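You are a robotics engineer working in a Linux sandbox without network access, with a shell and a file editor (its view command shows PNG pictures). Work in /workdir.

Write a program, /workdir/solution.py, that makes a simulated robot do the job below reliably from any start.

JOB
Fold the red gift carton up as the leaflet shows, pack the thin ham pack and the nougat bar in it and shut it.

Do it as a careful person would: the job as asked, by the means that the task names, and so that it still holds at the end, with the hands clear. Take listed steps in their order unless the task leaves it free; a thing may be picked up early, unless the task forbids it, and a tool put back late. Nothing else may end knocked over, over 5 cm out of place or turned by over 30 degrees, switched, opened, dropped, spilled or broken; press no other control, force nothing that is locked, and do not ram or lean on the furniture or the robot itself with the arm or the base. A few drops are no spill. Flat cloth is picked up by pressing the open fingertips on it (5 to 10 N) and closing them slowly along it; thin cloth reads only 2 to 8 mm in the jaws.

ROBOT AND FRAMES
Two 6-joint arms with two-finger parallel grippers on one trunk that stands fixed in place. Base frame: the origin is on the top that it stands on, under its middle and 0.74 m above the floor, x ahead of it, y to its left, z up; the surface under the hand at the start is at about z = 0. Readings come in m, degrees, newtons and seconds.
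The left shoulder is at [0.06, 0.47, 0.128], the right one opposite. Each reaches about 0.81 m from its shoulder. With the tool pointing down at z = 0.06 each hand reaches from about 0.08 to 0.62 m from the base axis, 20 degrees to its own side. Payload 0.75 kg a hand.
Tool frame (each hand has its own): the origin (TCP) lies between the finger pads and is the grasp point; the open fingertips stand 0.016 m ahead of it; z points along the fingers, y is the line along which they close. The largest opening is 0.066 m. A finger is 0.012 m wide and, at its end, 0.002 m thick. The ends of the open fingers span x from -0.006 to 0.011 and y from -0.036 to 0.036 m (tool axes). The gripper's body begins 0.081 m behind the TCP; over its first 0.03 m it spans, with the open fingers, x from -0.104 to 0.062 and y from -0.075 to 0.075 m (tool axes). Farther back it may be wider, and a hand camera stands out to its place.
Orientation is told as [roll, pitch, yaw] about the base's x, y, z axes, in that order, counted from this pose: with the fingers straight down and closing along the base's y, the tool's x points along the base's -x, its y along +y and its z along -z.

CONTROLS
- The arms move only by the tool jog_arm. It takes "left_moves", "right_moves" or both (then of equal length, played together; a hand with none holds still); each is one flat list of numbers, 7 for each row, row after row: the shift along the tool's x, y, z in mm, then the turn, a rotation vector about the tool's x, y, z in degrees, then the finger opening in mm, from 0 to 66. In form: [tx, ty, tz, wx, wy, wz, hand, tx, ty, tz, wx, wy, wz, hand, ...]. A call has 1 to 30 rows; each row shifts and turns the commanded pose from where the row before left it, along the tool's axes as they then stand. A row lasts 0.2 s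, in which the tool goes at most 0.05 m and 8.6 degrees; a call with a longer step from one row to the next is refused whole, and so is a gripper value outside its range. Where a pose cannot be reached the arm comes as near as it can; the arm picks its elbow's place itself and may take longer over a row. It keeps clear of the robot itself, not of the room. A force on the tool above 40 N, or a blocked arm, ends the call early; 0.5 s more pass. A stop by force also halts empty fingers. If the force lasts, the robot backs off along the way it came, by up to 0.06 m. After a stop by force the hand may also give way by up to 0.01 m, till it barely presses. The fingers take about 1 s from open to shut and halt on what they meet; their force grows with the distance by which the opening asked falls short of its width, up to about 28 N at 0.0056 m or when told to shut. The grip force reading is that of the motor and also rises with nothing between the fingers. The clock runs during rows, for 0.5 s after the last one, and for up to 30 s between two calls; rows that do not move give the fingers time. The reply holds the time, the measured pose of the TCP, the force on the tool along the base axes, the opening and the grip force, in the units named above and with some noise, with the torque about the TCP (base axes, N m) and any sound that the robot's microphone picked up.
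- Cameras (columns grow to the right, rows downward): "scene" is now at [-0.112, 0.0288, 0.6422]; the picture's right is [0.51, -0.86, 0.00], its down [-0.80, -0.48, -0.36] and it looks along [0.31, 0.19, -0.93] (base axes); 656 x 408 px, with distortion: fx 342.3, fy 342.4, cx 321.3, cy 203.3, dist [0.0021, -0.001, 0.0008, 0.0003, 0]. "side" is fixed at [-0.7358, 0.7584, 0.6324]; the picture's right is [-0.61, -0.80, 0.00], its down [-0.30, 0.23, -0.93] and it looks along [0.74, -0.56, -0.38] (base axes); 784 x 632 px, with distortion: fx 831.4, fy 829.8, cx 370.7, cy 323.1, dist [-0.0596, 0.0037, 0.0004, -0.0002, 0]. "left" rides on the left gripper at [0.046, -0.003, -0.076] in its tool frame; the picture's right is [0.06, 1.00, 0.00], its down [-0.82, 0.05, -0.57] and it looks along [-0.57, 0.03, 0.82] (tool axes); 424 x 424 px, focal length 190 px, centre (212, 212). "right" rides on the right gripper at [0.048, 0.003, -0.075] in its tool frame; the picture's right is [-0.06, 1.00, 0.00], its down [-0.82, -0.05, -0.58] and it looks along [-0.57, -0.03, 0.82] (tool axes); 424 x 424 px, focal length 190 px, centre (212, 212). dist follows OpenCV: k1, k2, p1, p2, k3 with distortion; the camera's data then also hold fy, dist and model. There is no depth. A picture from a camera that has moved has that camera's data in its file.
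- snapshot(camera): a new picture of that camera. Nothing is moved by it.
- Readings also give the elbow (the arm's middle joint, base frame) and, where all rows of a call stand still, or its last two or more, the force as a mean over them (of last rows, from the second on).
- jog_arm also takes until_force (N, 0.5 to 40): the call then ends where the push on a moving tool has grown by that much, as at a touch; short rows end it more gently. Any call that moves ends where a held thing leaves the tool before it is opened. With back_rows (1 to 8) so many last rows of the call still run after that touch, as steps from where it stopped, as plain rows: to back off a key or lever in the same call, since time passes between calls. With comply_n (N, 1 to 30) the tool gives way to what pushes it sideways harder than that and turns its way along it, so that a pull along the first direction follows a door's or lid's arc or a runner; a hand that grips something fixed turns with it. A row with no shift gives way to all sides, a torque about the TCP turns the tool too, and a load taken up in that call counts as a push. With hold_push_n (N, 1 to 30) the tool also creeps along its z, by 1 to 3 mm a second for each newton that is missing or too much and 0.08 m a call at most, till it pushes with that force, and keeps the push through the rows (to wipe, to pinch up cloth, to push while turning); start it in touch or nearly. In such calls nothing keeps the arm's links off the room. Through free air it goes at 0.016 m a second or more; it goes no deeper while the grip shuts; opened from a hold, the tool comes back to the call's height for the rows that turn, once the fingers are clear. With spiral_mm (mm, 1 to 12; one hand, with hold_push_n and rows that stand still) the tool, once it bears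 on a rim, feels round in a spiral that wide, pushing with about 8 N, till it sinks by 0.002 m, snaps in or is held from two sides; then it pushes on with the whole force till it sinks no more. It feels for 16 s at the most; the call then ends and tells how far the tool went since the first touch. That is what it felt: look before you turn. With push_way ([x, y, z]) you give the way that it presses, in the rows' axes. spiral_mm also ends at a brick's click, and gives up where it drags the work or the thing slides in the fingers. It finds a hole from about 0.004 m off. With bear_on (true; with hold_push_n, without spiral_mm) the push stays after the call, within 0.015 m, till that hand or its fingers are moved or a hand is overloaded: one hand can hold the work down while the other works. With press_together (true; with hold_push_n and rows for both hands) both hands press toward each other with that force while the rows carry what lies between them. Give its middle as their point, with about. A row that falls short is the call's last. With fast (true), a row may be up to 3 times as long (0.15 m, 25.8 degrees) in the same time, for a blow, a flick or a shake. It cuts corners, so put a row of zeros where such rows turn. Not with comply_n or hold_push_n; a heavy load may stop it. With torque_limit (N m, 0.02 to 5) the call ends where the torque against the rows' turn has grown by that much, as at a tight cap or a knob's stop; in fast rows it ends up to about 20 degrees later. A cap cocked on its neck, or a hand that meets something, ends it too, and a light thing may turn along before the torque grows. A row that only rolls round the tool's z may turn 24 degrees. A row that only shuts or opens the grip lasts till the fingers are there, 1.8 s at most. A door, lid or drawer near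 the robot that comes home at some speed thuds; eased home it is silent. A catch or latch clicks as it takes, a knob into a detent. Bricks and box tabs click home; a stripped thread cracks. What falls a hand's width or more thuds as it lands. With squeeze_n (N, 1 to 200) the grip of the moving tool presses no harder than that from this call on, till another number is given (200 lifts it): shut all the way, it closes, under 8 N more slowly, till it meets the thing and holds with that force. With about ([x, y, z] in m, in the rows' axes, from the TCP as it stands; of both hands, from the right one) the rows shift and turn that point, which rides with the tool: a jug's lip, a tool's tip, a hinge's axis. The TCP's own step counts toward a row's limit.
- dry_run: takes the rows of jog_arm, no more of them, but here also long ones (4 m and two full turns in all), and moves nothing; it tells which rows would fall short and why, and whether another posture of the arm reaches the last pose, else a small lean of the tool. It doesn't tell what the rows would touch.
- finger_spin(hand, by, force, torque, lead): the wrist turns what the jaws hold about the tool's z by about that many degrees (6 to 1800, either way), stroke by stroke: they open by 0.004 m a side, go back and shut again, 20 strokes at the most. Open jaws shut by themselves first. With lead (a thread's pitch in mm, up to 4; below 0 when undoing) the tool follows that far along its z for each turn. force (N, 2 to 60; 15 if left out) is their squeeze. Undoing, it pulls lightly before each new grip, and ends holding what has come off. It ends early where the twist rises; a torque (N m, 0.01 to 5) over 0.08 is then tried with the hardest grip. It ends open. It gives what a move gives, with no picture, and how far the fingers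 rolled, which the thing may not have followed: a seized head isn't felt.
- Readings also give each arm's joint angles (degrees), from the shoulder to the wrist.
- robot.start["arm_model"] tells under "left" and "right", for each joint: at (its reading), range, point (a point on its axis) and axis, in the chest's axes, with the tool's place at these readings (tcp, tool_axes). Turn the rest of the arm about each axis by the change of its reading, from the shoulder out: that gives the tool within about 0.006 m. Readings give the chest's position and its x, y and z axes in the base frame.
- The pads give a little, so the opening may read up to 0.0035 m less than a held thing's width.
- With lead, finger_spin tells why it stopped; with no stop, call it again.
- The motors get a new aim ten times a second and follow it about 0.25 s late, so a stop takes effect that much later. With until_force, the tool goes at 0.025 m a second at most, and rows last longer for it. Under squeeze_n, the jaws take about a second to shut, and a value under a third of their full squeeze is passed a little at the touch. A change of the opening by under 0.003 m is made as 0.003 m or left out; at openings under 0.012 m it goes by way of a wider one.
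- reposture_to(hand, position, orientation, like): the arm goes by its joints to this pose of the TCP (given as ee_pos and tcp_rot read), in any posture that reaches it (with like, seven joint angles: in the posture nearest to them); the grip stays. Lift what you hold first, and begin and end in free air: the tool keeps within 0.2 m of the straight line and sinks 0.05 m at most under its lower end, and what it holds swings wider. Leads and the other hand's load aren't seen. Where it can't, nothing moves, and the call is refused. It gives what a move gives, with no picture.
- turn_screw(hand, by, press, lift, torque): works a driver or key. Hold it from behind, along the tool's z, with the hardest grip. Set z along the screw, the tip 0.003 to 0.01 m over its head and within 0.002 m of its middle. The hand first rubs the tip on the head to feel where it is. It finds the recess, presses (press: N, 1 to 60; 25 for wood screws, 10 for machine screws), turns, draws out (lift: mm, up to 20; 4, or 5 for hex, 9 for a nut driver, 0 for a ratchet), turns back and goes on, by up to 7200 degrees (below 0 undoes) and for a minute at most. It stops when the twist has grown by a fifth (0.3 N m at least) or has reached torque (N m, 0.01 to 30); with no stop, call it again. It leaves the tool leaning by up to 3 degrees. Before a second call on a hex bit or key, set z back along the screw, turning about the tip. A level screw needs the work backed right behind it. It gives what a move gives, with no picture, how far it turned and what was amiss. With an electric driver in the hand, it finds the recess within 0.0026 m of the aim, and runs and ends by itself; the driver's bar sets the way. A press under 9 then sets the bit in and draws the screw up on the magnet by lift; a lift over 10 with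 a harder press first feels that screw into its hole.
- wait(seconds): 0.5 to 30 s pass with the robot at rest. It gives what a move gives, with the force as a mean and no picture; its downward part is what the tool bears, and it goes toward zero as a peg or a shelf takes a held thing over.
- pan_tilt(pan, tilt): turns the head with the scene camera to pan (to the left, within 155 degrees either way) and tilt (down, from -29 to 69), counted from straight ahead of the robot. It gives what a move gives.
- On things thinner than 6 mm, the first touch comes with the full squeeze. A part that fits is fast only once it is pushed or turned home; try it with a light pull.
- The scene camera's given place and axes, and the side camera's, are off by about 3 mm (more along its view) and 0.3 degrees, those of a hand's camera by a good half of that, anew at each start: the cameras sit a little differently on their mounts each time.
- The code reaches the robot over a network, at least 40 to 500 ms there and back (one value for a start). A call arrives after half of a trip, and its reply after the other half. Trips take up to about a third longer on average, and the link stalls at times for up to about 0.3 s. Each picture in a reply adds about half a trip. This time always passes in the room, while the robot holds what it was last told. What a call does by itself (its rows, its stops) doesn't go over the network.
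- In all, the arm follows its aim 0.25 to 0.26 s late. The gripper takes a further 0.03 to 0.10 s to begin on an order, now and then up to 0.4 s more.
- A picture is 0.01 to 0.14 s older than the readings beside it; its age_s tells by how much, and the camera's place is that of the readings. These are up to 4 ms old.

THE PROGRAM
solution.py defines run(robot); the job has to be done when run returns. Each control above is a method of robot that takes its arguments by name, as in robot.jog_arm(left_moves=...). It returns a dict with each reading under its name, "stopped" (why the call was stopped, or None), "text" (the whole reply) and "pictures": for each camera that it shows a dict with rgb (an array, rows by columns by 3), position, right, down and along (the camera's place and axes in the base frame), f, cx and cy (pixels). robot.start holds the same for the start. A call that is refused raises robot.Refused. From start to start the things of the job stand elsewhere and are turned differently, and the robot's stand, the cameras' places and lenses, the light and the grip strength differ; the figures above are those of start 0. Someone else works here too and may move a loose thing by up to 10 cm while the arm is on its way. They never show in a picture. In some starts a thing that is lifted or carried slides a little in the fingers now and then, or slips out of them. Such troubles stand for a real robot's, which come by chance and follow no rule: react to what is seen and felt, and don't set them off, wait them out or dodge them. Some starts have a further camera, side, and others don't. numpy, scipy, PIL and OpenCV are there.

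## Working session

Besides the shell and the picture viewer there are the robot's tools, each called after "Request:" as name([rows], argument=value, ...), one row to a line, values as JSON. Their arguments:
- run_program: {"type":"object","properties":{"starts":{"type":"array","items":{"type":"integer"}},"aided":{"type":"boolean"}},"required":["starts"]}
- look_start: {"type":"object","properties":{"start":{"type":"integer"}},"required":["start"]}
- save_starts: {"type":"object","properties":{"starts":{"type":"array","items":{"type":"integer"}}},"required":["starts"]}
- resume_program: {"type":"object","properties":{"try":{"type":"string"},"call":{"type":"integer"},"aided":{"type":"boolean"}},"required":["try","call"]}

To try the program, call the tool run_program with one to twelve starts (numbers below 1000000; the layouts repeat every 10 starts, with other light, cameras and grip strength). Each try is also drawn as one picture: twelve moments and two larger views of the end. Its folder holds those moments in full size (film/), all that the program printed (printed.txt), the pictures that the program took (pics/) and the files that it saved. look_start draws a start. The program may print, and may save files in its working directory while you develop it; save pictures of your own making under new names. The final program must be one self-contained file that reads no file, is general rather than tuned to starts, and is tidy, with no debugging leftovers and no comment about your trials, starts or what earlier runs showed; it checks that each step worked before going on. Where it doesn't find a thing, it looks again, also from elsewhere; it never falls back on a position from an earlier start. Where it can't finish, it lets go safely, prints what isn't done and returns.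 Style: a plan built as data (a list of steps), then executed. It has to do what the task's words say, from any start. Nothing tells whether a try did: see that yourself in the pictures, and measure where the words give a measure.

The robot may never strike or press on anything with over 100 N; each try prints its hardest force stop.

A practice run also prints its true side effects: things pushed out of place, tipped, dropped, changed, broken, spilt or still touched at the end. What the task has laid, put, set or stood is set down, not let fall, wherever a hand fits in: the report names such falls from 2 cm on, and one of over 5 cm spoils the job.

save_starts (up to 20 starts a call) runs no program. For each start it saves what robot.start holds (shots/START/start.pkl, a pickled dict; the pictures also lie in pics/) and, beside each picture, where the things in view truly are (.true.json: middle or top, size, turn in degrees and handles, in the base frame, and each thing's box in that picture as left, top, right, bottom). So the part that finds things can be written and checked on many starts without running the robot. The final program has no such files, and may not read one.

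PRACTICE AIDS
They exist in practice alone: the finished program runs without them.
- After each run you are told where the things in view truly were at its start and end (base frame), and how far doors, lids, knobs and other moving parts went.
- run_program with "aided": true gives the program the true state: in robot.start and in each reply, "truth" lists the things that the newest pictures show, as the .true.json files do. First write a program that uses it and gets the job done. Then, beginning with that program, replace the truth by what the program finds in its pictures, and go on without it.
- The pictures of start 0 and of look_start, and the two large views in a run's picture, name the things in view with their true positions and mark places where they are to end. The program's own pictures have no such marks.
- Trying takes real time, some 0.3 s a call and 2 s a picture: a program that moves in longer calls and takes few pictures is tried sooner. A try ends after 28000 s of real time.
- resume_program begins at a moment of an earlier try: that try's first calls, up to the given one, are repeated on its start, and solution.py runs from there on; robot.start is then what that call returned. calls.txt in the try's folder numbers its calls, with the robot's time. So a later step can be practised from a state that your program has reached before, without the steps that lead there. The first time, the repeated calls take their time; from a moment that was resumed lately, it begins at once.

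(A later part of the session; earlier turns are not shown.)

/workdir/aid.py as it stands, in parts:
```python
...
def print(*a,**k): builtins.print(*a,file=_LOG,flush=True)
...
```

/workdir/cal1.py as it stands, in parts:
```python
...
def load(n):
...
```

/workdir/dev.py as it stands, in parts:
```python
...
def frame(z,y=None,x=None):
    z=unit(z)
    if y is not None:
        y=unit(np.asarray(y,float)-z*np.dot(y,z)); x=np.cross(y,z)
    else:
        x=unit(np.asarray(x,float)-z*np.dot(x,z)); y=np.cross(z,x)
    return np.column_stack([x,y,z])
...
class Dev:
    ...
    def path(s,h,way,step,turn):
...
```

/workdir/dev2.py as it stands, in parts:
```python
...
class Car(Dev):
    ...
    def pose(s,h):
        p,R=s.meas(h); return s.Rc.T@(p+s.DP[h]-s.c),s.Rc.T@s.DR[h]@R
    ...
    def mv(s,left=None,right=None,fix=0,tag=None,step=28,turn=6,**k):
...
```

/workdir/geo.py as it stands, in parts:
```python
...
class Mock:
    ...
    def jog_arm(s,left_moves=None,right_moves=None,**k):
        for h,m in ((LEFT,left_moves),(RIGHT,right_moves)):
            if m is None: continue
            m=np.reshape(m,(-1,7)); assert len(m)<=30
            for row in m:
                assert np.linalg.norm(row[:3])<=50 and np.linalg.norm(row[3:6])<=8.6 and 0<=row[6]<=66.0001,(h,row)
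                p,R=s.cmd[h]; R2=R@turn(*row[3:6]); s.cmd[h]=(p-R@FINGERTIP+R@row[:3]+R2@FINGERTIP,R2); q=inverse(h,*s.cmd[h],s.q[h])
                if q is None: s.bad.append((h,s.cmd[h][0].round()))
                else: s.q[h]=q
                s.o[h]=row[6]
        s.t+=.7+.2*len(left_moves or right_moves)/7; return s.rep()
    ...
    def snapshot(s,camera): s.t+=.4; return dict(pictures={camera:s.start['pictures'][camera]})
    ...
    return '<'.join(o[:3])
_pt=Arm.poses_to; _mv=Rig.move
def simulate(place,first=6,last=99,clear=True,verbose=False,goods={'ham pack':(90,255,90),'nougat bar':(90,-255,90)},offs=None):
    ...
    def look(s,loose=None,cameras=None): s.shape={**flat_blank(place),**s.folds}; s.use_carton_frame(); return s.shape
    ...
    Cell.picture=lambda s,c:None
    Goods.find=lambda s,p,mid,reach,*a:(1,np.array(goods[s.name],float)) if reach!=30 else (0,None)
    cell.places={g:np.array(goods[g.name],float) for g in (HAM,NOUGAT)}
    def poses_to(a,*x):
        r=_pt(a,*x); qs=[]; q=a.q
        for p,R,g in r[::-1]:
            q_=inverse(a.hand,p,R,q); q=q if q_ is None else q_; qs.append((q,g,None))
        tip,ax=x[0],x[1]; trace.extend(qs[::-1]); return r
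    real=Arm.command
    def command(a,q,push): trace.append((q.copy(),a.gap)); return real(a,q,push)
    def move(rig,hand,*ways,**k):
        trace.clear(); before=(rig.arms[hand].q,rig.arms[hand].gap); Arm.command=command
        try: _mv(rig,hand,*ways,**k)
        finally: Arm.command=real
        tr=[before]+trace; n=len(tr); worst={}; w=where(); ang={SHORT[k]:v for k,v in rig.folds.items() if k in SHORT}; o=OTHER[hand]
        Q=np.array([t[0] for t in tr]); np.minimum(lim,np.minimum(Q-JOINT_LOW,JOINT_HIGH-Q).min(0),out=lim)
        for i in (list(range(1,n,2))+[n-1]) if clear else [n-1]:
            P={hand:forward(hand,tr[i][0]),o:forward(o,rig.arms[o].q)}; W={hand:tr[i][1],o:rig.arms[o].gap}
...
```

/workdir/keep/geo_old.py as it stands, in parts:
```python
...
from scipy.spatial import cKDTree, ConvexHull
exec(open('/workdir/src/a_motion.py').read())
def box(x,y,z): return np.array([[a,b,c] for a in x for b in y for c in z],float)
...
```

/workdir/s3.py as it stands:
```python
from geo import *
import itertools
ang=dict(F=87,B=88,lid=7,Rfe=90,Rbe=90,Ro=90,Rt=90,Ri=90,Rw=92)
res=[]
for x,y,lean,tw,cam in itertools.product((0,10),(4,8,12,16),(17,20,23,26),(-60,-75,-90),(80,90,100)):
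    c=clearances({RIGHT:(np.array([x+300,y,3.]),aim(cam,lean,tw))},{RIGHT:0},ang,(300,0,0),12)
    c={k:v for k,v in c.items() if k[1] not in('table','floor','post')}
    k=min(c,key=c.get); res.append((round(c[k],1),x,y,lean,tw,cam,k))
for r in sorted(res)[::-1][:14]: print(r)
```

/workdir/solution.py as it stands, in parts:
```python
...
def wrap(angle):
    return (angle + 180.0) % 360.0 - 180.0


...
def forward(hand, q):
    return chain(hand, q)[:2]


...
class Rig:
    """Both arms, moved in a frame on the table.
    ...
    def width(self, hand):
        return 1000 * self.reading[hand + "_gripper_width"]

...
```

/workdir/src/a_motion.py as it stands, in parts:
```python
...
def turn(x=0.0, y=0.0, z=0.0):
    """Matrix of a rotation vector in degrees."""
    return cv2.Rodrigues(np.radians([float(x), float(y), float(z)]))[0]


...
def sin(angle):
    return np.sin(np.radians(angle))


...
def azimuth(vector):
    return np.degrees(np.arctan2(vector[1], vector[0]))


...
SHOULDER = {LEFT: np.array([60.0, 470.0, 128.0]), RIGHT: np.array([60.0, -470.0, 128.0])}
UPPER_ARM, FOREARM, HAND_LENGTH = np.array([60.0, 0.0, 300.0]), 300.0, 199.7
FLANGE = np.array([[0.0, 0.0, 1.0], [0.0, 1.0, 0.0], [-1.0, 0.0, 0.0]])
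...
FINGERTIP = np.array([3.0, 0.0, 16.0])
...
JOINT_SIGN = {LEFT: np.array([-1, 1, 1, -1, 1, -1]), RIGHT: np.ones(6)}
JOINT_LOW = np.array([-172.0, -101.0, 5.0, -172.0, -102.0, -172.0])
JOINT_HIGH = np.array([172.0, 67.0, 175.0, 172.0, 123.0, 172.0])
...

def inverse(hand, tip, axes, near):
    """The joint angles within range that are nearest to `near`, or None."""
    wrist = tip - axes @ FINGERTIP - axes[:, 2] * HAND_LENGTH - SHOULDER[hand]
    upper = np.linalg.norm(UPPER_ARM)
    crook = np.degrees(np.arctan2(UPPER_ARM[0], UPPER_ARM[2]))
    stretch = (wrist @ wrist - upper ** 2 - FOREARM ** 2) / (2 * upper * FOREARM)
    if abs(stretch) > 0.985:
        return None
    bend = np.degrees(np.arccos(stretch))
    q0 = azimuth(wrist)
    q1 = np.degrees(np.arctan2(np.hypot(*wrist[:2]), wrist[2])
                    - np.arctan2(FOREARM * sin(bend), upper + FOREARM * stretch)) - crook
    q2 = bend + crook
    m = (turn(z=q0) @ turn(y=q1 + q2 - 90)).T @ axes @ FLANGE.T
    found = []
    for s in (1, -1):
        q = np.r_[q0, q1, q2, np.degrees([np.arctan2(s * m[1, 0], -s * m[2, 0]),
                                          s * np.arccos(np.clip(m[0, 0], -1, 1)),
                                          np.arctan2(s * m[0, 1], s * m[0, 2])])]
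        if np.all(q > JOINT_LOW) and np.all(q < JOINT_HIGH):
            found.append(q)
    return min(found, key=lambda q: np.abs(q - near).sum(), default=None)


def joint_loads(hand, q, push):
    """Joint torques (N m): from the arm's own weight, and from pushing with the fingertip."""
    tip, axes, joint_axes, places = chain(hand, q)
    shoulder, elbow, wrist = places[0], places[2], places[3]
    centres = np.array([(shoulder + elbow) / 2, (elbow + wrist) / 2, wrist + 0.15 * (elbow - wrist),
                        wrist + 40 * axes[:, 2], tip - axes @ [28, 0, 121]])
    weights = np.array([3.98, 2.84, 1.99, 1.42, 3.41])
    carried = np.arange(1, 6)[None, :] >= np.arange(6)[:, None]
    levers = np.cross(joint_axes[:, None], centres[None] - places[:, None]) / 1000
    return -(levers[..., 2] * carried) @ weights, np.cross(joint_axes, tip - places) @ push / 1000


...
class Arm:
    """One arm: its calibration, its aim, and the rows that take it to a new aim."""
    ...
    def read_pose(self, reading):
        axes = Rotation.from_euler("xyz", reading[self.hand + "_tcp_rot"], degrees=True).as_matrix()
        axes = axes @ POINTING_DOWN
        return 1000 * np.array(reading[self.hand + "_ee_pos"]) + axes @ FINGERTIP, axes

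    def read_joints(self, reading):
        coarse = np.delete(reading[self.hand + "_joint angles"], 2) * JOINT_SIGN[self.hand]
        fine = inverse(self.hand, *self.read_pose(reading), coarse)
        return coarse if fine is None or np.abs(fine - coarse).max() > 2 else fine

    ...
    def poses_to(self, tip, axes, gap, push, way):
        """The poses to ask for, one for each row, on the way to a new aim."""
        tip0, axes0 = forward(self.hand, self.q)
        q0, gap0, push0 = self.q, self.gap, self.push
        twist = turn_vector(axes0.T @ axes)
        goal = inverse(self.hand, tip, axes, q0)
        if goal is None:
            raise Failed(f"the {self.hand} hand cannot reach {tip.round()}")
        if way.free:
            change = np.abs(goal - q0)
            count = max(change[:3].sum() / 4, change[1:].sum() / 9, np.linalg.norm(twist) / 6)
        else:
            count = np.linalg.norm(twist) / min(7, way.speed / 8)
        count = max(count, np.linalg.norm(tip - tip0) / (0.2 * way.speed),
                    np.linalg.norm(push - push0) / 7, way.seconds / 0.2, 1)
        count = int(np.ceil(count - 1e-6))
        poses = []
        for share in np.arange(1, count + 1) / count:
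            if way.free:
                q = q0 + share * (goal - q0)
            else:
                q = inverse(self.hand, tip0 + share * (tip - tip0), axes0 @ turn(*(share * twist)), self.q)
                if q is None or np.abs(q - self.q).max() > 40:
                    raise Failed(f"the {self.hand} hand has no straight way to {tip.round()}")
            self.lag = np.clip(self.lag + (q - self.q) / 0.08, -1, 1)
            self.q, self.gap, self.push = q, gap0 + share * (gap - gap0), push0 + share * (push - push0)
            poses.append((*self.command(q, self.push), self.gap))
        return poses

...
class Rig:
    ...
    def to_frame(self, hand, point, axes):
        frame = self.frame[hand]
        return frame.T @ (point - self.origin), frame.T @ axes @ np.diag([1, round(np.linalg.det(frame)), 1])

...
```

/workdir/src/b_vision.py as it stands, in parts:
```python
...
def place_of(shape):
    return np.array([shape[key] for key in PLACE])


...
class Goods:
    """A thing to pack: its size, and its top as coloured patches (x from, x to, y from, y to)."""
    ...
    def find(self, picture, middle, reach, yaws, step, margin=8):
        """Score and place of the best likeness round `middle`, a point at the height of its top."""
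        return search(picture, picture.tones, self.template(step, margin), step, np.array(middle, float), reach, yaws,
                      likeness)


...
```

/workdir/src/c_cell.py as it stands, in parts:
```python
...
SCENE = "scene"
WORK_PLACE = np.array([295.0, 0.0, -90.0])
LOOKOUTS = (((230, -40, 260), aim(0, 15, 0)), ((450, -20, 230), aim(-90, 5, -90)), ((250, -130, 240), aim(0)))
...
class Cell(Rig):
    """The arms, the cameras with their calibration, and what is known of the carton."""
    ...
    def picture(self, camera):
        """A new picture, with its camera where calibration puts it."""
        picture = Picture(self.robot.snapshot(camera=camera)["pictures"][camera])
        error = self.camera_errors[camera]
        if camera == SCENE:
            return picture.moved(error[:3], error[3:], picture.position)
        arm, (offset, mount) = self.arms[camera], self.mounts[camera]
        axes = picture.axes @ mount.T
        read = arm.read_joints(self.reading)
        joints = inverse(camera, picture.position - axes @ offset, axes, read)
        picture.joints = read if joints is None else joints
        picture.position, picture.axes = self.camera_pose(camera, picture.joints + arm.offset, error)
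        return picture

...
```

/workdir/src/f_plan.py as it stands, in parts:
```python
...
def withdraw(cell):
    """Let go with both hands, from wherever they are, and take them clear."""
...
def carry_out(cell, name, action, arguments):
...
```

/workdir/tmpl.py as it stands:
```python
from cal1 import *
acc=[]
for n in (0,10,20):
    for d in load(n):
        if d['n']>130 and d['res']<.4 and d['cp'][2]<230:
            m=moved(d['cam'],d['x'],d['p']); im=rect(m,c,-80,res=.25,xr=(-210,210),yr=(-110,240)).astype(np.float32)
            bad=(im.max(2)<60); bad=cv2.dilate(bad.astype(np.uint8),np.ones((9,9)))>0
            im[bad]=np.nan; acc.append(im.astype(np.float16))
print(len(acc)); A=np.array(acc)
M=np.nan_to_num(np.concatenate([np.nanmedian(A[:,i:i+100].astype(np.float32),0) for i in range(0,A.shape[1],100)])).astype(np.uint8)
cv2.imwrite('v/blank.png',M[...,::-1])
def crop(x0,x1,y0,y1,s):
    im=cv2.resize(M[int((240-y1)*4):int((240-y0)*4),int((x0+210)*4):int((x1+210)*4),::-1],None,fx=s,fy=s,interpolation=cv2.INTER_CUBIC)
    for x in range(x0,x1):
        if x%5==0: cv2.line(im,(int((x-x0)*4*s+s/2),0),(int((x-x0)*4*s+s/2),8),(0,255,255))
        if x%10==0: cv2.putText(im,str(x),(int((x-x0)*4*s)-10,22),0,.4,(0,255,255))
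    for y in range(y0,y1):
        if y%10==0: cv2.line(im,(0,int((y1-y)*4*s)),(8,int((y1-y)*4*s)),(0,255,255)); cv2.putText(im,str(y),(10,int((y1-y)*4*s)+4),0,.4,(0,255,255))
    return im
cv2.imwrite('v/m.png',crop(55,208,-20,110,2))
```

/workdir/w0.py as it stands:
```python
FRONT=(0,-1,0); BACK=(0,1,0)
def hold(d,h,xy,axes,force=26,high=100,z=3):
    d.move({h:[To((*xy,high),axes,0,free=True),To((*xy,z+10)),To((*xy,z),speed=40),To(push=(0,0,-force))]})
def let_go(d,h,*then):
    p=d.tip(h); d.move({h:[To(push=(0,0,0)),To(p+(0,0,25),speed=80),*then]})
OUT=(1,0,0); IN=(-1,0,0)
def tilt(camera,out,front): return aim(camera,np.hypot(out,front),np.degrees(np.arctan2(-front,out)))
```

```bash
cd /workdir && python geo.py -q -v 2>&1 | awk '{print}' | cut -c1-110 | head -125
```

```text
  0 park:74 l n=21 free  [-17 -19 115 -15  80  75]
  1 park:74 r n=36 free  [ 17 -19 115  15  80 -75]
  2 crease_back_hinge:84 r n=31 free  [ 79  13  89 -10  76  -8]
  3 hold:47<crease_back_hinge:85 l n=23 free  [-45  23  94 -49  47  75]
  4 hold:52<crease_back_hinge:85 l n=11  [-45  36  89 -54  42  82]
  5 crease_back_hinge:86 r n=15  [ 75  29  90 -11  59 -10]
  6 crease_back_hinge:88 r n=21  [ 72  24  83 -10  70 -14]
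  7 crease_back_hinge:92 r n=4  [ 77  25  89 -11  65  -9]
  8 raise_front_wall:105 r n=8  [ 82  25  98 -38  58  13]
  9 release:33<hold:46<raise_front_wall:107 l n=9  [-45  23  94 -49  47  75]
  10 hold:47<raise_front_wall:107 l n=16 free  [-48  39  62 -33  91  45]
  11 hold:52<raise_front_wall:107 l n=11  [-49  47  64 -34  82  50]
  12 raise_front_wall:110 r n=17  [ 74  27  94 -38  56   5]
  13 raise_front_wall:114 r n=11  [ 74   8 105 -35  63   0]
  14 rest:38<raise_front_wall:116 r n=32 free  [  29  -16  142   66   47 -106]
  15 release:33<hold:46<raise_back_wall:128 l n=9  [-48  39  62 -33  91  45]
  16 hold:47<raise_back_wall:128 l n=29 free  [-73   2 114  23  53  95]
  17 hold:52<raise_back_wall:128 l n=15  [-69  31  90  25  47  96]
  18 raise_back_wall:130 r n=34 free  [ 29  40  83  76  51 -32]
  19 raise_back_wall:132 r n=15  [ 40   8 112  77  43 -99]
  20 raise_back_wall:134 r n=8  [ 32  27  92  74  50 -57]
  21 release:33<hold:46<raise_back_wall:136 l n=13  [-73   2 114  23  53  95]
  22 hold:47<raise_back_wall:136 l n=17 free  [-41  -3 124 -40  42  75]
  23 hold:52<raise_back_wall:136 l n=12  [-42  13 126 -60  30  99]
  24 raise_back_wall:137 r n=23  [  61    5  140  128   32 -164]
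  25 raise_back_wall:139 r n=18  [  27    2  121   75   53 -102]
  26 rest:38<raise_back_wall:140 r n=11 free  [  29  -16  142   66   47 -106]
  27 release:33<hold:46<fold_ear:154 l n=10  [-41  -3 124 -40  42  75]
  28 hold:47<fold_ear:154 l n=17 free  [-73   2 114  23  53  95]
  29 hold:52<fold_ear:154 l n=15  [-69  31  90  25  47  96]
  30 fold_ear:155 r n=28 free  [  37   22  122   94   41 -133]
  31 fold_ear:157 r n=9  [  39   24  120  102   43 -138]
  32 fold_ear:160 r n=10  [  23   12  129   82   50 -131]
  33 rest:38<fold_ear:161 r n=12 free  [  29  -16  142   66   47 -106]
  34 fold_ear:155 r n=23 free  [  46   15  136  111   37 -145]
  35 fold_ear:157 r n=9  [  49   18  133  120   41 -150]
  36 fold_ear:160 r n=10  [  33    0  147   95   44 -139]
  37 rest:38<fold_ear:161 r n=10 free  [  29  -16  142   66   47 -106]
  38 lift_end_flap:174 r n=40 free  [ 49  10 121  10  42  42]
  39 lift_end_flap:177 r n=14  [ 51   7 114   8  51  47]
  40 lift_end_flap:180 r n=7  [ 41  -5 126   9  52  36]
  41 release:33<hold:46<close_end:195 l n=13  [-73   2 114  23  53  95]
  42 hold:47<close_end:195 l n=18 free  [-45  -2 129 -66  35  96]
  43 hold:52<close_end:195 l n=12  [-46  19 124 -91  31 124]
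  44 close_end:197 r n=17 free  [ 38   7 130  55  33  -7]
  45 close_end:199 r n=16  [ 58   8 110  11  31  50]
  46 close_end:201 r n=11  [ 61  14 108   0  30  61]
  47 close_end:203 r n=13  [ 65  18  97 -16  57  72]
  48 close_end:204 r n=7  [ 60  12 114  -4  26  64]
  49 close_end:205 r n=8  [ 66  21 103 -23  45  81]
  50 close_end:207 r n=8  [ 66  21 103 -24  47  81]
  51 close_end:208 r n=10  [ 66  21 103 -24  47  81]
  52 close_end:209 r n=15  [ 71   3 111 -21  58  81]
  53 rest:38<close_end:215 r n=29 free  [  29  -16  142 -114  -47   74]
  54 release:33<rest:37<hold:44 l n=10  [-45  -2 129 -66  35  96]
  55 rest:38<hold:44<fold_ear:154 l n=11 free  [-29 -16 142 -66  47 106]
  56 hold:47<fold_ear:154 r n=38 free  [ 73   2 114 157 -53  85]
  57 hold:52<fold_ear:154 r n=15  [ 69  31  90 155 -47  84]
  58 fold_ear:155 l n=28 free  [-37  22 122 -94  41 133]
  59 fold_ear:157 l n=9  [ -39   24  120 -102   43  138]
  60 fold_ear:160 l n=10  [-23  12 129 -82  50 131]
  61 rest:38<fold_ear:161 l n=12 free  [-29 -16 142 -66  47 106]
  62 fold_ear:155 l n=23 free  [ -46   15  136 -111   37  145]
  63 fold_ear:157 l n=9  [ -49   18  133 -120   41  150]
  64 fold_ear:160 l n=10  [-33   0 147 -95  44 139]
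  65 rest:38<fold_ear:161 l n=10 free  [-29 -16 142 -66  47 106]
  66 lift_end_flap:174 l n=40 free  [-49  10 121 -10  42 -42]
  67 lift_end_flap:177 l n=14  [-51   7 114  -8  51 -47]
  68 lift_end_flap:180 l n=7  [-41  -5 126  -9  52 -36]
  69 release:33<hold:46<close_end:195 r n=13  [ 73   2 114 157 -53  85]
  70 hold:47<close_end:195 r n=36 free  [ 38  -2 141 -82 -45  48]
  71 hold:52<close_end:195 r n=10  [ 42  14 129 -73 -43  40]
  72 close_end:197 l n=17 free  [-38   7 130 -55  33   7]
  73 close_end:199 l n=16  [-58   8 110 -11  31 -50]
  74 close_end:201 l n=11  [-61  14 108   0  30 -61]
  75 close_end:203 l n=13  [-65  18  97  16  57 -72]
  76 close_end:204 l n=7  [-60  12 114   4  26 -64]
  77 close_end:205 l n=8  [-66  21 103  23  45 -81]
  78 close_end:207 l n=8  [-66  21 103  24  47 -81]
  79 close_end:208 l n=10  [-66  21 103  24  47 -81]
  80 close_end:209 l n=15  [-71   3 111  21  58 -81]
  81 rest:38<close_end:215 l n=29 free  [-29 -16 142 114 -47 -74]
  82 release:33<hold:46<fold_wing:229 r n=8  [ 38  -2 141 -82 -45  48]
  83 hold:47<fold_wing:229 r n=36 free  [ 73   2 114 157 -53  85]
  84 hold:52<fold_wing:229 r n=15  [ 69  31  90 155 -47  84]
  85 fold_wing:231 l n=16 free  [-27  17 117  89 -56 -51]
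  86 fold_wing:232 l n=10  [-35  11 126  80 -50 -46]
  87 fold_wing:234 l n=9  [-39  15 120  78 -47 -48]
  88 fold_wing:237 l n=8  [-26   9 129  86 -56 -45]
  89 rest:38<fold_wing:238 l n=12 free  [-29 -16 142 114 -47 -74]
  90 release:33<rest:37<hold:44 r n=13  [ 73   2 114 157 -53  85]
  91 rest:38<hold:44<fold_wing:229 r n=38 free  [  29  -16  142 -114  -47   74]
  92 hold:47<fold_wing:229 l n=38 free  [ -73    2  114 -157  -53  -85]
  93 hold:52<fold_wing:229 l n=15  [ -69   31   90 -155  -47  -84]
  94 fold_wing:231 r n=16 free  [ 27  17 117 -89 -56  51]
  95 fold_wing:232 r n=10  [ 35  12 125 -80 -51  46]
  96 fold_wing:234 r n=9  [ 39  15 119 -79 -47  49]
  97 fold_wing:237 r n=8  [ 26  10 129 -86 -57  46]
  98 rest:38<fold_wing:238 r n=12 free  [  29  -16  142 -114  -47   74]
  99 fold_tuck:260 r n=31 free  [  51   13   91 -154  -49  127]
  100 release:33<pack:284 l n=13  [ -73    2  114 -157  -53  -85]
  101 park:74<pack:285 l n=45 free  [ -17  -19  115  165  -80 -105]
  102 park:74<pack:285 r n=24 free  [  17  -19  115 -165  -80  105]
  103 pick:49<pack:296 l n=52 free  [-82 -22 134   0  68   8]
  104 pick:58<pack:296 l n=7  [-82 -10 145   0  46   8]
  105 pick:59<pack:296 l n=10  [-82 -10 145   0  46   8]
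  106 pick:61<pack:296 l n=2  [-82 -15 142   0  54   8]
  107 pack:298 l n=25 free  [-66  35  62   5  80  24]
  108 pack:305 l n=7  [-65  39  69   5  70  23]
  109 let_go_of:72<pack:306 l n=4  [-65  39  69   5  70  23]
  110 pack:307 l n=6  [-66  35  61   5  82  24]
  111 pack:309 l n=8  [-69   1 109   5  68  20]
  112 park:74<pack:310 l n=21 free  [-17 -19 115 -15  80  75]
  113 park:74<pack:285 l n=2 free  [-17 -19 115 -15  80  75]
  114 park:74<pack:285 r n=2 free  [  17  -19  115 -165  -80  105]
  115 pick:49<pack:296 r n=52 free  [ 82 -22 134   0  68  -8]
  116 pick:58<pack:296 r n=7  [ 82 -10 145   0  46  -8]
  117 pick:59<pack:296 r n=10  [ 82 -10 145   0  46  -8]
  118 pick:61<pack:296 r n=2  [ 82 -15 142   0  54  -8]
  119 pack:298 r n=25 free  [ 66  35  62  -5  80 -24]
  120 pack:305 r n=5  [ 65  38  68  -5  72 -23]
  121 let_go_of:72<pack:306 r n=4  [ 65  38  68  -5  72 -23]
  122 pack:307 r n=5  [ 66  35  61  -5  82 -24]
  123 pack:309 r n=8  [ 69   1 109  -5  68 -20]
  124 park:74<pack:310 r n=21 free  [ 17 -19 115  15  80 -75]
```

```bash
cd /workdir && python - <<'EOF'
import re
p='src/a_motion.py'; s=open(p).read()
a=s.index('def inverse('); b=s.index('def joint_loads')
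s=s[:a]+'''def inverse(hand, tip, axes):
    """The joint angles for a pose, with the elbow up and the wrist bent down; None if out of range."""
    wrist = tip - axes @ FINGERTIP - axes[:, 2] * HAND_LENGTH - SHOULDER[hand]
    upper = np.linalg.norm(UPPER_ARM)
    crook = np.degrees(np.arctan2(UPPER_ARM[0], UPPER_ARM[2]))
    stretch = (wrist @ wrist - upper ** 2 - FOREARM ** 2) / (2 * upper * FOREARM)
    if abs(stretch) > 0.985:
        return None
    bend = np.degrees(np.arccos(stretch))
    q0 = azimuth(wrist)
    q1 = np.degrees(np.arctan2(np.hypot(*wrist[:2]), wrist[2])
                    - np.arctan2(FOREARM * sin(bend), upper + FOREARM * stretch)) - crook
    q2 = bend + crook
    m = (turn(z=q0) @ turn(y=q1 + q2 - 90)).T @ axes @ FLANGE.T
    q = np.r_[q0, q1, q2, np.degrees([np.arctan2(m[1, 0], -m[2, 0]), np.arccos(np.clip(m[0, 0], -1, 1)),
                                      np.arctan2(m[0, 1], m[0, 2])])]
    return q if np.all(q > JOINT_LOW) and np.all(q < JOINT_HIGH) else None


'''+s[b:]
s=s.replace("fine = inverse(self.hand, *self.read_pose(reading), coarse)","fine = inverse(self.hand, *self.read_pose(reading))")
s=s.replace("goal = inverse(self.hand, tip, axes, q0)","goal = inverse(self.hand, tip, axes)")
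s=s.replace("axes0 @ turn(*(share * twist)), self.q)","axes0 @ turn(*(share * twist)))")
s=s.replace("JOINT_LOW = np.array([-172.0, -101.0, 5.0, -172.0, -102.0, -172.0])","JOINT_LOW = np.array([-172.0, -101.0, 5.0, -172.0, 8.0, -172.0])")
open(p,'w').write(s)
p='src/c_cell.py'; s=open(p).read()
s=s.replace("inverse(camera, picture.position - axes @ offset, axes, read)","inverse(camera, picture.position - axes @ offset, axes)")
open(p,'w').write(s)
s=open('geo.py').read()
s=s.replace("q=inverse(h,*s.cmd[h],s.q[h])","q=inverse(h,*s.cmd[h])")
a=s.index("    def poses_to(a,*x):"); b=s.index("    real=Arm.command")
s=s[:a]+s[b:]
s=s.replace("    real=Arm.command\n","    real=_cm\n").replace("_pt=Arm.poses_to;","_cm=Arm.command;")
open('geo.py','w').write(s)
EOF
cat > /tmp/t6.py <<'EOF'
import sys; sys.path.insert(0,'/workdir')
from geo import *
for place in [(295,0,-90),(280,15,-90),(280,-15,-90),(315,15,-90),(315,-15,-90),(295,0,-82),(295,0,-98),(280,-15,-82),(280,15,-98),(280,15,-82),(315,-15,-82),(315,15,-82),(270,0,-90),(330,0,-90)]:
    print(place,simulate(np.array(place,float),clear=False))
EOF
python /tmp/t6.py; python geo.py | grep -v "tuck:" | head -70
```

```text
(295, 0, -90) ([], 594, 175, array([86.3, 19.9, 24.2, 43.9,  9.2,  7.7]))
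(280, 15, -90) ([], 598, 175, array([84.3, 22.8, 20.1, 38.2,  9.3,  5.2]))
(280, -15, -90) ([], 596, 174, array([84.4, 19.5, 20.1, 40.4,  7.3,  4.9]))
(315, 15, -90) ([], 592, 175, array([88.8, 15.8, 25. , 48.9, 11.7, 11.6]))
(315, -15, -90) ([], 590, 174, array([89.2, 13.9, 25. , 51. , 10. , 10.8]))
(295, 0, -82) ([], 591, 173, array([87.7, 16.9, 21.4, 23.6, 11.5,  7.3]))
(295, 0, -98) ([('raise the back wall', ['raise_back_wall:137', 'move:128'], 'the right hand cannot reach [180. -42.  66.]')], 580, 172, array([85.6, 15.5, 21.4, 23.6,  8.6,  7.3]))
(280, -15, -82) ([], 594, 173, array([85.8, 23. , 21.5, 16.6, 10.6,  4.4]))
(280, 15, -98) ([('raise the back wall', ['raise_back_wall:137', 'move:128'], 'the right hand cannot reach [165. -27.  66.]')], 586, 175, array([83.6, 20.5, 21.5, 16.6,  9.8,  4.4]))
(280, 15, -82) ([], 594, 173, array([85.5, 16.5, 17.3, 19.7, 10.9,  4.5]))
(315, -15, -82) ([], 590, 173, array([89.8, 15.8, 26.1, 29.2, 12.7, 11.3]))
(315, 15, -82) ([], 590, 173, array([89.8,  4.9, 17.4, 32.3,  8.3, 10.8]))
(270, 0, -90) ([], 600, 175, array([83. , 23.3, 21. , 35.7,  7.7,  2.9]))
(330, 0, -90) ([], 589, 174, array([89.8, 14.1, 29.2, 53.8, 12.1, 13.4]))
6 crease the back wall's hinge
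7 raise the front wall
8 raise the back wall
9 fold the right back ear in
  30 fold_ear:155 r n=28 free r.fingerA/Rbe:-1@21 r.fingerA/Ro:4@23
10 fold the right front ear in
  34 fold_ear:155 r n=23 free r.fingerB/Rfe:-1@17 r.fingerB/Ro:4@21
11 lift the right end flap
  38 lift_end_flap:174 r n=40 free r.fingerA/Ri:4@33 r.fingerB/table:-0@33 r.fingerB/Ri:0@40
12 close the right end
  43 hold:52<close_end:195 l n=12 l.rail/Lw:2@5
  44 close_end:197 r n=17 free r.fingerB/Ri:1@17
13 fold the left back ear in
  54 release:33<rest:37<hold:44 l n=10 l.rail/Lw:2@5
  57 hold:52<fold_ear:154 r n=15 r.cam/lid:2@9
  58 fold_ear:155 l n=28 free l.fingerB/Lbe:-1@23 l.fingerB/Lo:4@23
14 fold the left front ear in
  62 fold_ear:155 l n=23 free l.fingerA/Lfe:-1@17 l.fingerA/Lo:4@21
  63 fold_ear:157 l n=9 l.rail/Lw:5@9 l.fingerB/r.rail:6@9
  64 fold_ear:160 l n=10 l.fingerB/r.rail:7@1
15 lift the left end flap
  66 lift_end_flap:174 l n=40 free l.fingerA/table:-0@33 l.fingerB/Li:4@33 l.fingerA/Li:0@40
16 close the left end
  69 release:33<hold:46<close_end:195 r n=13 r.cam/lid:1@5
  72 close_end:197 l n=17 free l.fingerA/Li:1@17
17 fold the left wing
  84 hold:52<fold_wing:229 r n=15 r.cam/lid:2@9
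  87 fold_wing:234 l n=9 l.fingerB/r.rail:2@3
  88 fold_wing:237 l n=8 l.fingerB/r.rail:6@3
18 fold the right wing
  90 release:33<rest:37<hold:44 r n=13 r.cam/lid:4@5
  93 hold:52<fold_wing:229 l n=15 l.cam/lid:4@11
19 fold the tuck flap
20 pack the ham
21 pack the nougat
22 shut the lid
([], 594, 175, array([86.3, 19.9, 24.2, 43.9,  9.2,  7.7]))
```

```bash
cd /workdir && sed -i 's/WORK_PLACE = np.array(\[295.0, 0.0, -90.0\])/WORK_PLACE = np.array([300.0, 0.0, -88.0])/' src/c_cell.py && cat > dv.py <<'EOF'


# ================= DEV AIDS
import builtins, pickle, sys, base64, time, traceback
_LOG=open('log.txt','w')
def print(*a,**k): builtins.print(*a,file=_LOG,flush=True)
np.set_printoptions(precision=1,suppress=True,linewidth=200)
SHORT={'front':'F','back':'B','lid':'lid','tuck':'tuck'}; TRUE={'front wall':'F','back wall':'B','lid':'lid','tuck flap':'tuck'}
for s_ in ('left','right'):
    for n_,k_ in (('front ear','fe'),('back ear','be'),('outer wall','o'),('wall top','t'),('inner wall','i'),('wing','w')):
        SHORT[s_+' '+n_]=TRUE[s_+' '+n_.replace('wing','lid wing')]=s_[0].upper()+k_
CFG=dict(stop=99,watch=(),cams=('scene',),state=None,calls=0)
class Proxy:
    def __init__(s,robot): s.r=robot; s.start=robot.start; s.Refused=robot.Refused; s.calls=CFG['calls']; s.T={}; s.ang={}; s.t=robot.start.get('time_s',0); s.place=None; s.pics=0; s.take(robot.start)
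    def take(s,r):
        for t in r.get('truth') or []: s.T[t['name'].replace('red gift carton ','')]=t
        s.t=r.get('time_s',s.t)
    def __getattr__(s,name):
        def call(**k):
            s.calls+=1; r=getattr(s.r,name)(**k); s.take(r)
            x=[l for l in r['text'].split('\n') if l and not l.startswith(('left_','right_','chest','head','time_s')) and 'joints allow' not in l and 'stops so' not in l] if name!='snapshot' else []
            if x: print('      !!',s.t,name,where(),*x,'| stopped' if r.get('stopped') else '')
            return r
        return call
    def where(s,name):
        t=s.T.get(name); return None if t is None else np.array([t['centre'][0]*1000,t['centre'][1]*1000,t['yaw']])
    def news(s):
        o=''
        for n,k in TRUE.items():
            if n in s.T and abs(s.T[n]['now']-s.ang.get(k,0))>1.5: s.ang[k]=s.T[n]['now']; o+=f' {k}={s.ang[k]:.0f}'
        pl=s.where('red gift carton')
        if pl is not None:
            if s.place is None or np.abs(rel(pl,s.place)).max()>1.5:
                if s.place is not None: o+=f' moved{rel(pl,s.place)}'
                s.place=pl
            if s.T['red gift carton']['tilt']>1.5: o+=f" tilt={s.T['red gift carton']['tilt']}"
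        return o
def rel(a,b): return np.r_[turn(z=-b[2])[:2,:2]@(a-b)[:2],wrap(a[2]-b[2])]
def where(n=2):
    f=sys._getframe(1); o=[]
    while f and len(o)<n:
        if f.f_code.co_name not in ('call','move','where','_look','_move','_fit','look','pause','carry_out','run','<genexpr>','<listcomp>','<dictcomp>','_find'): o.append(f'{f.f_code.co_name}:{f.f_lineno}')
        if f.f_code.co_name=='carry_out': break
        f=f.f_back
    return '<'.join(o)
_o=dict(look=Cell.look,move=Rig.move,fit=fit,find=Goods.find); DEV=dict(step=0,fit=None,cell=None)
def _fit(*a,**k): r=_o['fit'](*a,**k); DEV['fit']=r[1:]; return r
def _look(s,loose=None,*a,**k):
    R=s.robot
    try: sh=_o['look'](s,loose,*a,**k)
    except Failed: print(f'   look[{R.t} c{R.calls}] {where()} FAILED fit={DEV["fit"]}',R.news()); raise
    pl=R.where('red gift carton'); e=f'err{rel(place_of(sh),pl)}' if pl is not None else f'at{place_of(sh)}'
    print(f'   look[{R.t} c{R.calls}] {where()} {e} n{DEV["fit"][0]}/{DEV["fit"][1]:.2f}',*(f'~{SHORT.get(k,k)}:{sh[k]:.0f}' for k in dict.fromkeys(['back','lid',*(loose or {})]) if abs(sh[k])>3 or k in (loose or {})),R.news())
    return sh
def _move(s,hand,*ways,**k):
    _o['move'](s,hand,*ways,**k); R=s.robot; tg=s.to_frame(hand,*forward(hand,s.arms[hand].q))[0]; o=''
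    if DEV['step'] in CFG['watch']:
        for c in CFG['cams']: R.snapshot(camera=hand if c=='hand' else c)
        o=R.news()
    print(f"      mv[{R.t} c{R.calls}] {where()} {hand[0]} to{tg.round()} e{s.pose(hand)[0]-tg} F{(s.frame[hand].T@np.array(s.reading[hand+'_wrist_force'])).round()} w{s.width(hand):.1f}",o)
def _find(s,picture,middle,reach,*a):
    score,place=_o['find'](s,picture,middle,reach,*a); R=DEV['cell'].robot; t=R.where({'ham pack':'thin ham pack'}.get(s.name,s.name))
    print(f'   find[c{R.calls}] {where(1)} {s.name} r{reach} {score:.2f} at{place}',f'err{rel(place,t)}' if t is not None and place is not None else ''); return score,place
Cell.look=_look; Rig.move=_move; fit=_fit; Goods.find=_find
_HOLDS={k:v for k,v in globals().items() if isinstance(v,Hold)}
def _dump(c):
    d=dict(vars(c)); d.pop('robot'); d['arms']={h:dict(vars(a)) for h,a in c.arms.items()}; d['reading']={k:v for k,v in c.reading.items() if k not in ('pictures','truth','arm_model')}
    d['holds']={h:next((k for k,v in _HOLDS.items() if v is s),None) for h,s in c.holds.items()}; d['places']={g.name:p for g,p in c.places.items()}
    return pickle.dumps(d)
def _load(robot,blob):
    d=pickle.loads(blob); c=Cell.__new__(Cell); vars(c).update(d); c.robot=robot; c.arms={}
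    for h,v in d['arms'].items(): c.arms[h]=Arm.__new__(Arm); vars(c.arms[h]).update(v)
    c.holds={h:_HOLDS.get(k) for h,k in d['holds'].items()}; c.places={g:d['places'][g.name] for g in (HAM,NOUGAT) if g.name in d['places']}
    return c
def run(robot):
    R=Proxy(robot); first=0; states={}; t0=time.process_time()
    if CFG['state']: name,blob=CFG['state']; cell=_load(R,base64.b64decode(blob)); first=[s[0] for s in PLAN].index(name)
    else: cell=Cell(R)
    DEV['cell']=cell
    try:
        for i,step in enumerate(PLAN):
            if i<first: continue
            states[i]=(step[0],R.calls,_dump(cell)); pickle.dump(states,open('states.pkl','wb')); DEV['step']=i
            if i>CFG['stop']: print('STOP'); return
            print(f'{i} {step[0]} [{R.t} c{R.calls} cpu{time.process_time()-t0:.0f}]')
            if 'hook' in CFG: CFG['hook'](cell,i)
            if not carry_out(cell,*step): print('NOT DONE from',step[0]); builtins.print('NOT DONE',step[0]); return
            if step[1] is calibrate: print('   off',*(a.offset for a in cell.arms.values()),*cell.camera_errors.values())
        withdraw(cell); R.snapshot(camera='scene'); R.news(); print('DONE',R.t,{k:round(v) for k,v in R.ang.items()})
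    except Exception: print('CRASH',traceback.format_exc()); builtins.print('CRASH')
EOF
cat > dev.sh <<'EOF'
#!/bin/bash
# ./dev.sh ["stop=5,watch=(7,)"] [RUN STEP] : build solution.py with the dev aids (and a resume state)
cd /workdir; cat src/*.py dv.py > solution.py; echo "CFG.update($1)" >> solution.py
[ -f extra.py ] && cat extra.py >> solution.py
[ -n "$2" ] && python - "$2" "$3" <<'PY'
import sys,glob,pickle,base64
d=glob.glob(f'runs/{sys.argv[1]}')or glob.glob(f'runs/{sys.argv[1]}*'); assert len(d)==1,d
name,calls,blob=pickle.load(open(d[0]+'/states.pkl','rb'))[int(sys.argv[2])]
open('solution.py','a').write(f"CFG.update(state=({name!r},{base64.b64encode(blob)!r}),calls={calls})\n"); print('resume',d[0][5:],'call',calls,name)
PY
python -c "compile(open('solution.py').read(),'s','exec')"
EOF
cat > ln.sh <<'EOF'
#!/bin/bash
# show line(s) of solution.py
for n in "$@"; do sed -n "${n}p" /workdir/solution.py; done
EOF
chmod +x dev.sh ln.sh; mkdir -p old; mv dev.py dev2.py dev3.py s1.py s2.py s3.py x?.py r.py mock.py kin.py vis0.py w0.py search.py tmpl.py old/ 2>/dev/null; ./dev.sh "stop=99"
```

```text
(no output)
```

Request:
run_program(starts=[0], aided=true)

```text
start 0: the program ran to its end; ended at 1044 s after 344 calls; force stops 1, the hardest at 40 N; side effects: none; picture: runs/044_start0/film.png
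truly, at the start (base frame, m): red gift carton middle [0.316, 0.006, 0.002], turned -80.0 degrees; thin ham pack middle [0.217, 0.285, 0.009], turned -9.0 degrees; red gift carton inside top [0.32, 0.006, 0.003], turned -80.0 degrees; nougat bar middle [0.104, -0.055, 0.008], turned 67.0 degrees; red gift carton right outer wall middle [0.336, -0.105, 0.002], turned to -0.0 degrees (shut 90.0, open 0.0); red gift carton right wall top middle [0.341, -0.135, 0.002], turned to -0.0 degrees (shut 90.0, open 0.0); red gift carton right inner wall middle [0.346, -0.163, 0.002], turned to -0.0 degrees (shut 90.0, open 0.0); red gift carton right back ear middle [0.401, -0.082, 0.002], turned to 0.0 degrees (shut 90.0, open 0.0); red gift carton right front ear middle [0.267, -0.106, 0.002], turned to -0.0 degrees (shut 90.0, open 0.0); red gift carton back wall middle [0.385, 0.018, 0.002], turned to -0.0 degrees (shut 90.0, open 0.0); red gift carton front wall middle [0.247, -0.007, 0.002], turned to 0.0 degrees (shut 90.0, open 0.0); gift box leaflet middle [0.626, 0.24, 0.133], turned -75.0 degrees; red gift carton right lid wing middle [0.469, -0.062, 0.002], turned to 0.0 degrees (shut 90.0, open 0.0); red gift carton lid middle [0.452, 0.03, 0.002], turned to -0.0 degrees (shut 90.0, open 0.0); red gift carton left inner wall middle [0.286, 0.174, 0.002], turned to -0.0 degrees (shut 90.0, open 0.0); red gift carton left lid wing middle [0.435, 0.122, 0.002], turned to 0.0 degrees (shut 90.0, open 0.0)
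truly, at the end (base frame, m): red gift carton middle [0.349, -0.046, 0.002], turned -73.0 degrees; thin ham pack middle [0.094, 0.255, 0.009], turned -91.0 degrees; red gift carton inside top [0.353, -0.045, 0.003], turned -73.0 degrees; nougat bar middle [0.092, -0.257, 0.008], turned 89.0 degrees; barrel lid middle [0.31, -0.455, 0.014], turned -90.0 degrees; round nozzle middle [0.215, -0.488, 0.029], turned -90.0 degrees; red gift carton right lid wing middle [0.413, -0.124, 0.096], turned to 1.1 degrees (shut 90.0, open 0.0); sealing ring middle [0.31, -0.54, 0.005], turned -90.0 degrees; red gift carton left inner wall middle [0.303, 0.108, 0.042], turned to 1.0 degrees (shut 90.0, open 0.0); red gift carton right wall top middle [0.373, -0.125, 0.054], turned to 93.9 degrees (shut 90.0, open 0.0); star nozzle middle [0.215, -0.553, 0.029], turned -90.0 degrees; red gift carton right front ear middle [0.349, -0.133, 0.027], turned to 89.3 degrees (shut 90.0, open 0.0); red gift carton right outer wall middle [0.374, -0.129, 0.028], turned to 89.5 degrees (shut 90.0, open 0.0); red gift carton right inner wall middle [0.372, -0.122, 0.028], turned to 85.3 degrees (shut 90.0, open 0.0); red gift carton left lid wing middle [0.36, 0.054, 0.096], turned to -0.4 degrees (shut 90.0, open 0.0); red gift carton left wall top middle [0.31, 0.085, 0.025], turned to 13.1 degrees (shut 90.0, open 0.0)
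truly, parts that move: red gift carton right outer wall turns from 90 (shut) to 0 (open) degrees: -0 at the start, -0 to 89.9 on the way, 89.5 at the end; red gift carton right wall top turns from 90 (shut) to 0 (open) degrees: -0 at the start, -0.1 to 95.4 on the way, 93.9 at the end; red gift carton right inner wall turns from 90 (shut) to 0 (open) degrees: -0 at the start, -0 to 109.2 on the way, 85.3 at the end; red gift carton right back ear turns from 90 (shut) to 0 (open) degrees: 0 at the start, -1.1 to 158.5 on the way, 89.3 at the end; red gift carton right front ear turns from 90 (shut) to 0 (open) degrees: -0 at the start, -27.9 to 159.4 on the way, 89.3 at the end; red gift carton back wall turns from 90 (shut) to 0 (open) degrees: -0 at the start, -0 to 89.2 on the way, 89.2 at the end; red gift carton front wall turns from 90 (shut) to 0 (open) degrees: 0 at the start, 0 to 146.4 on the way, 89.1 at the end; red gift carton right lid wing turns from 90 (shut) to 0 (open) degrees: 0 at the start, 0 to 1.3 on the way, 1.1 at the end
NOT DONE close the left end
```

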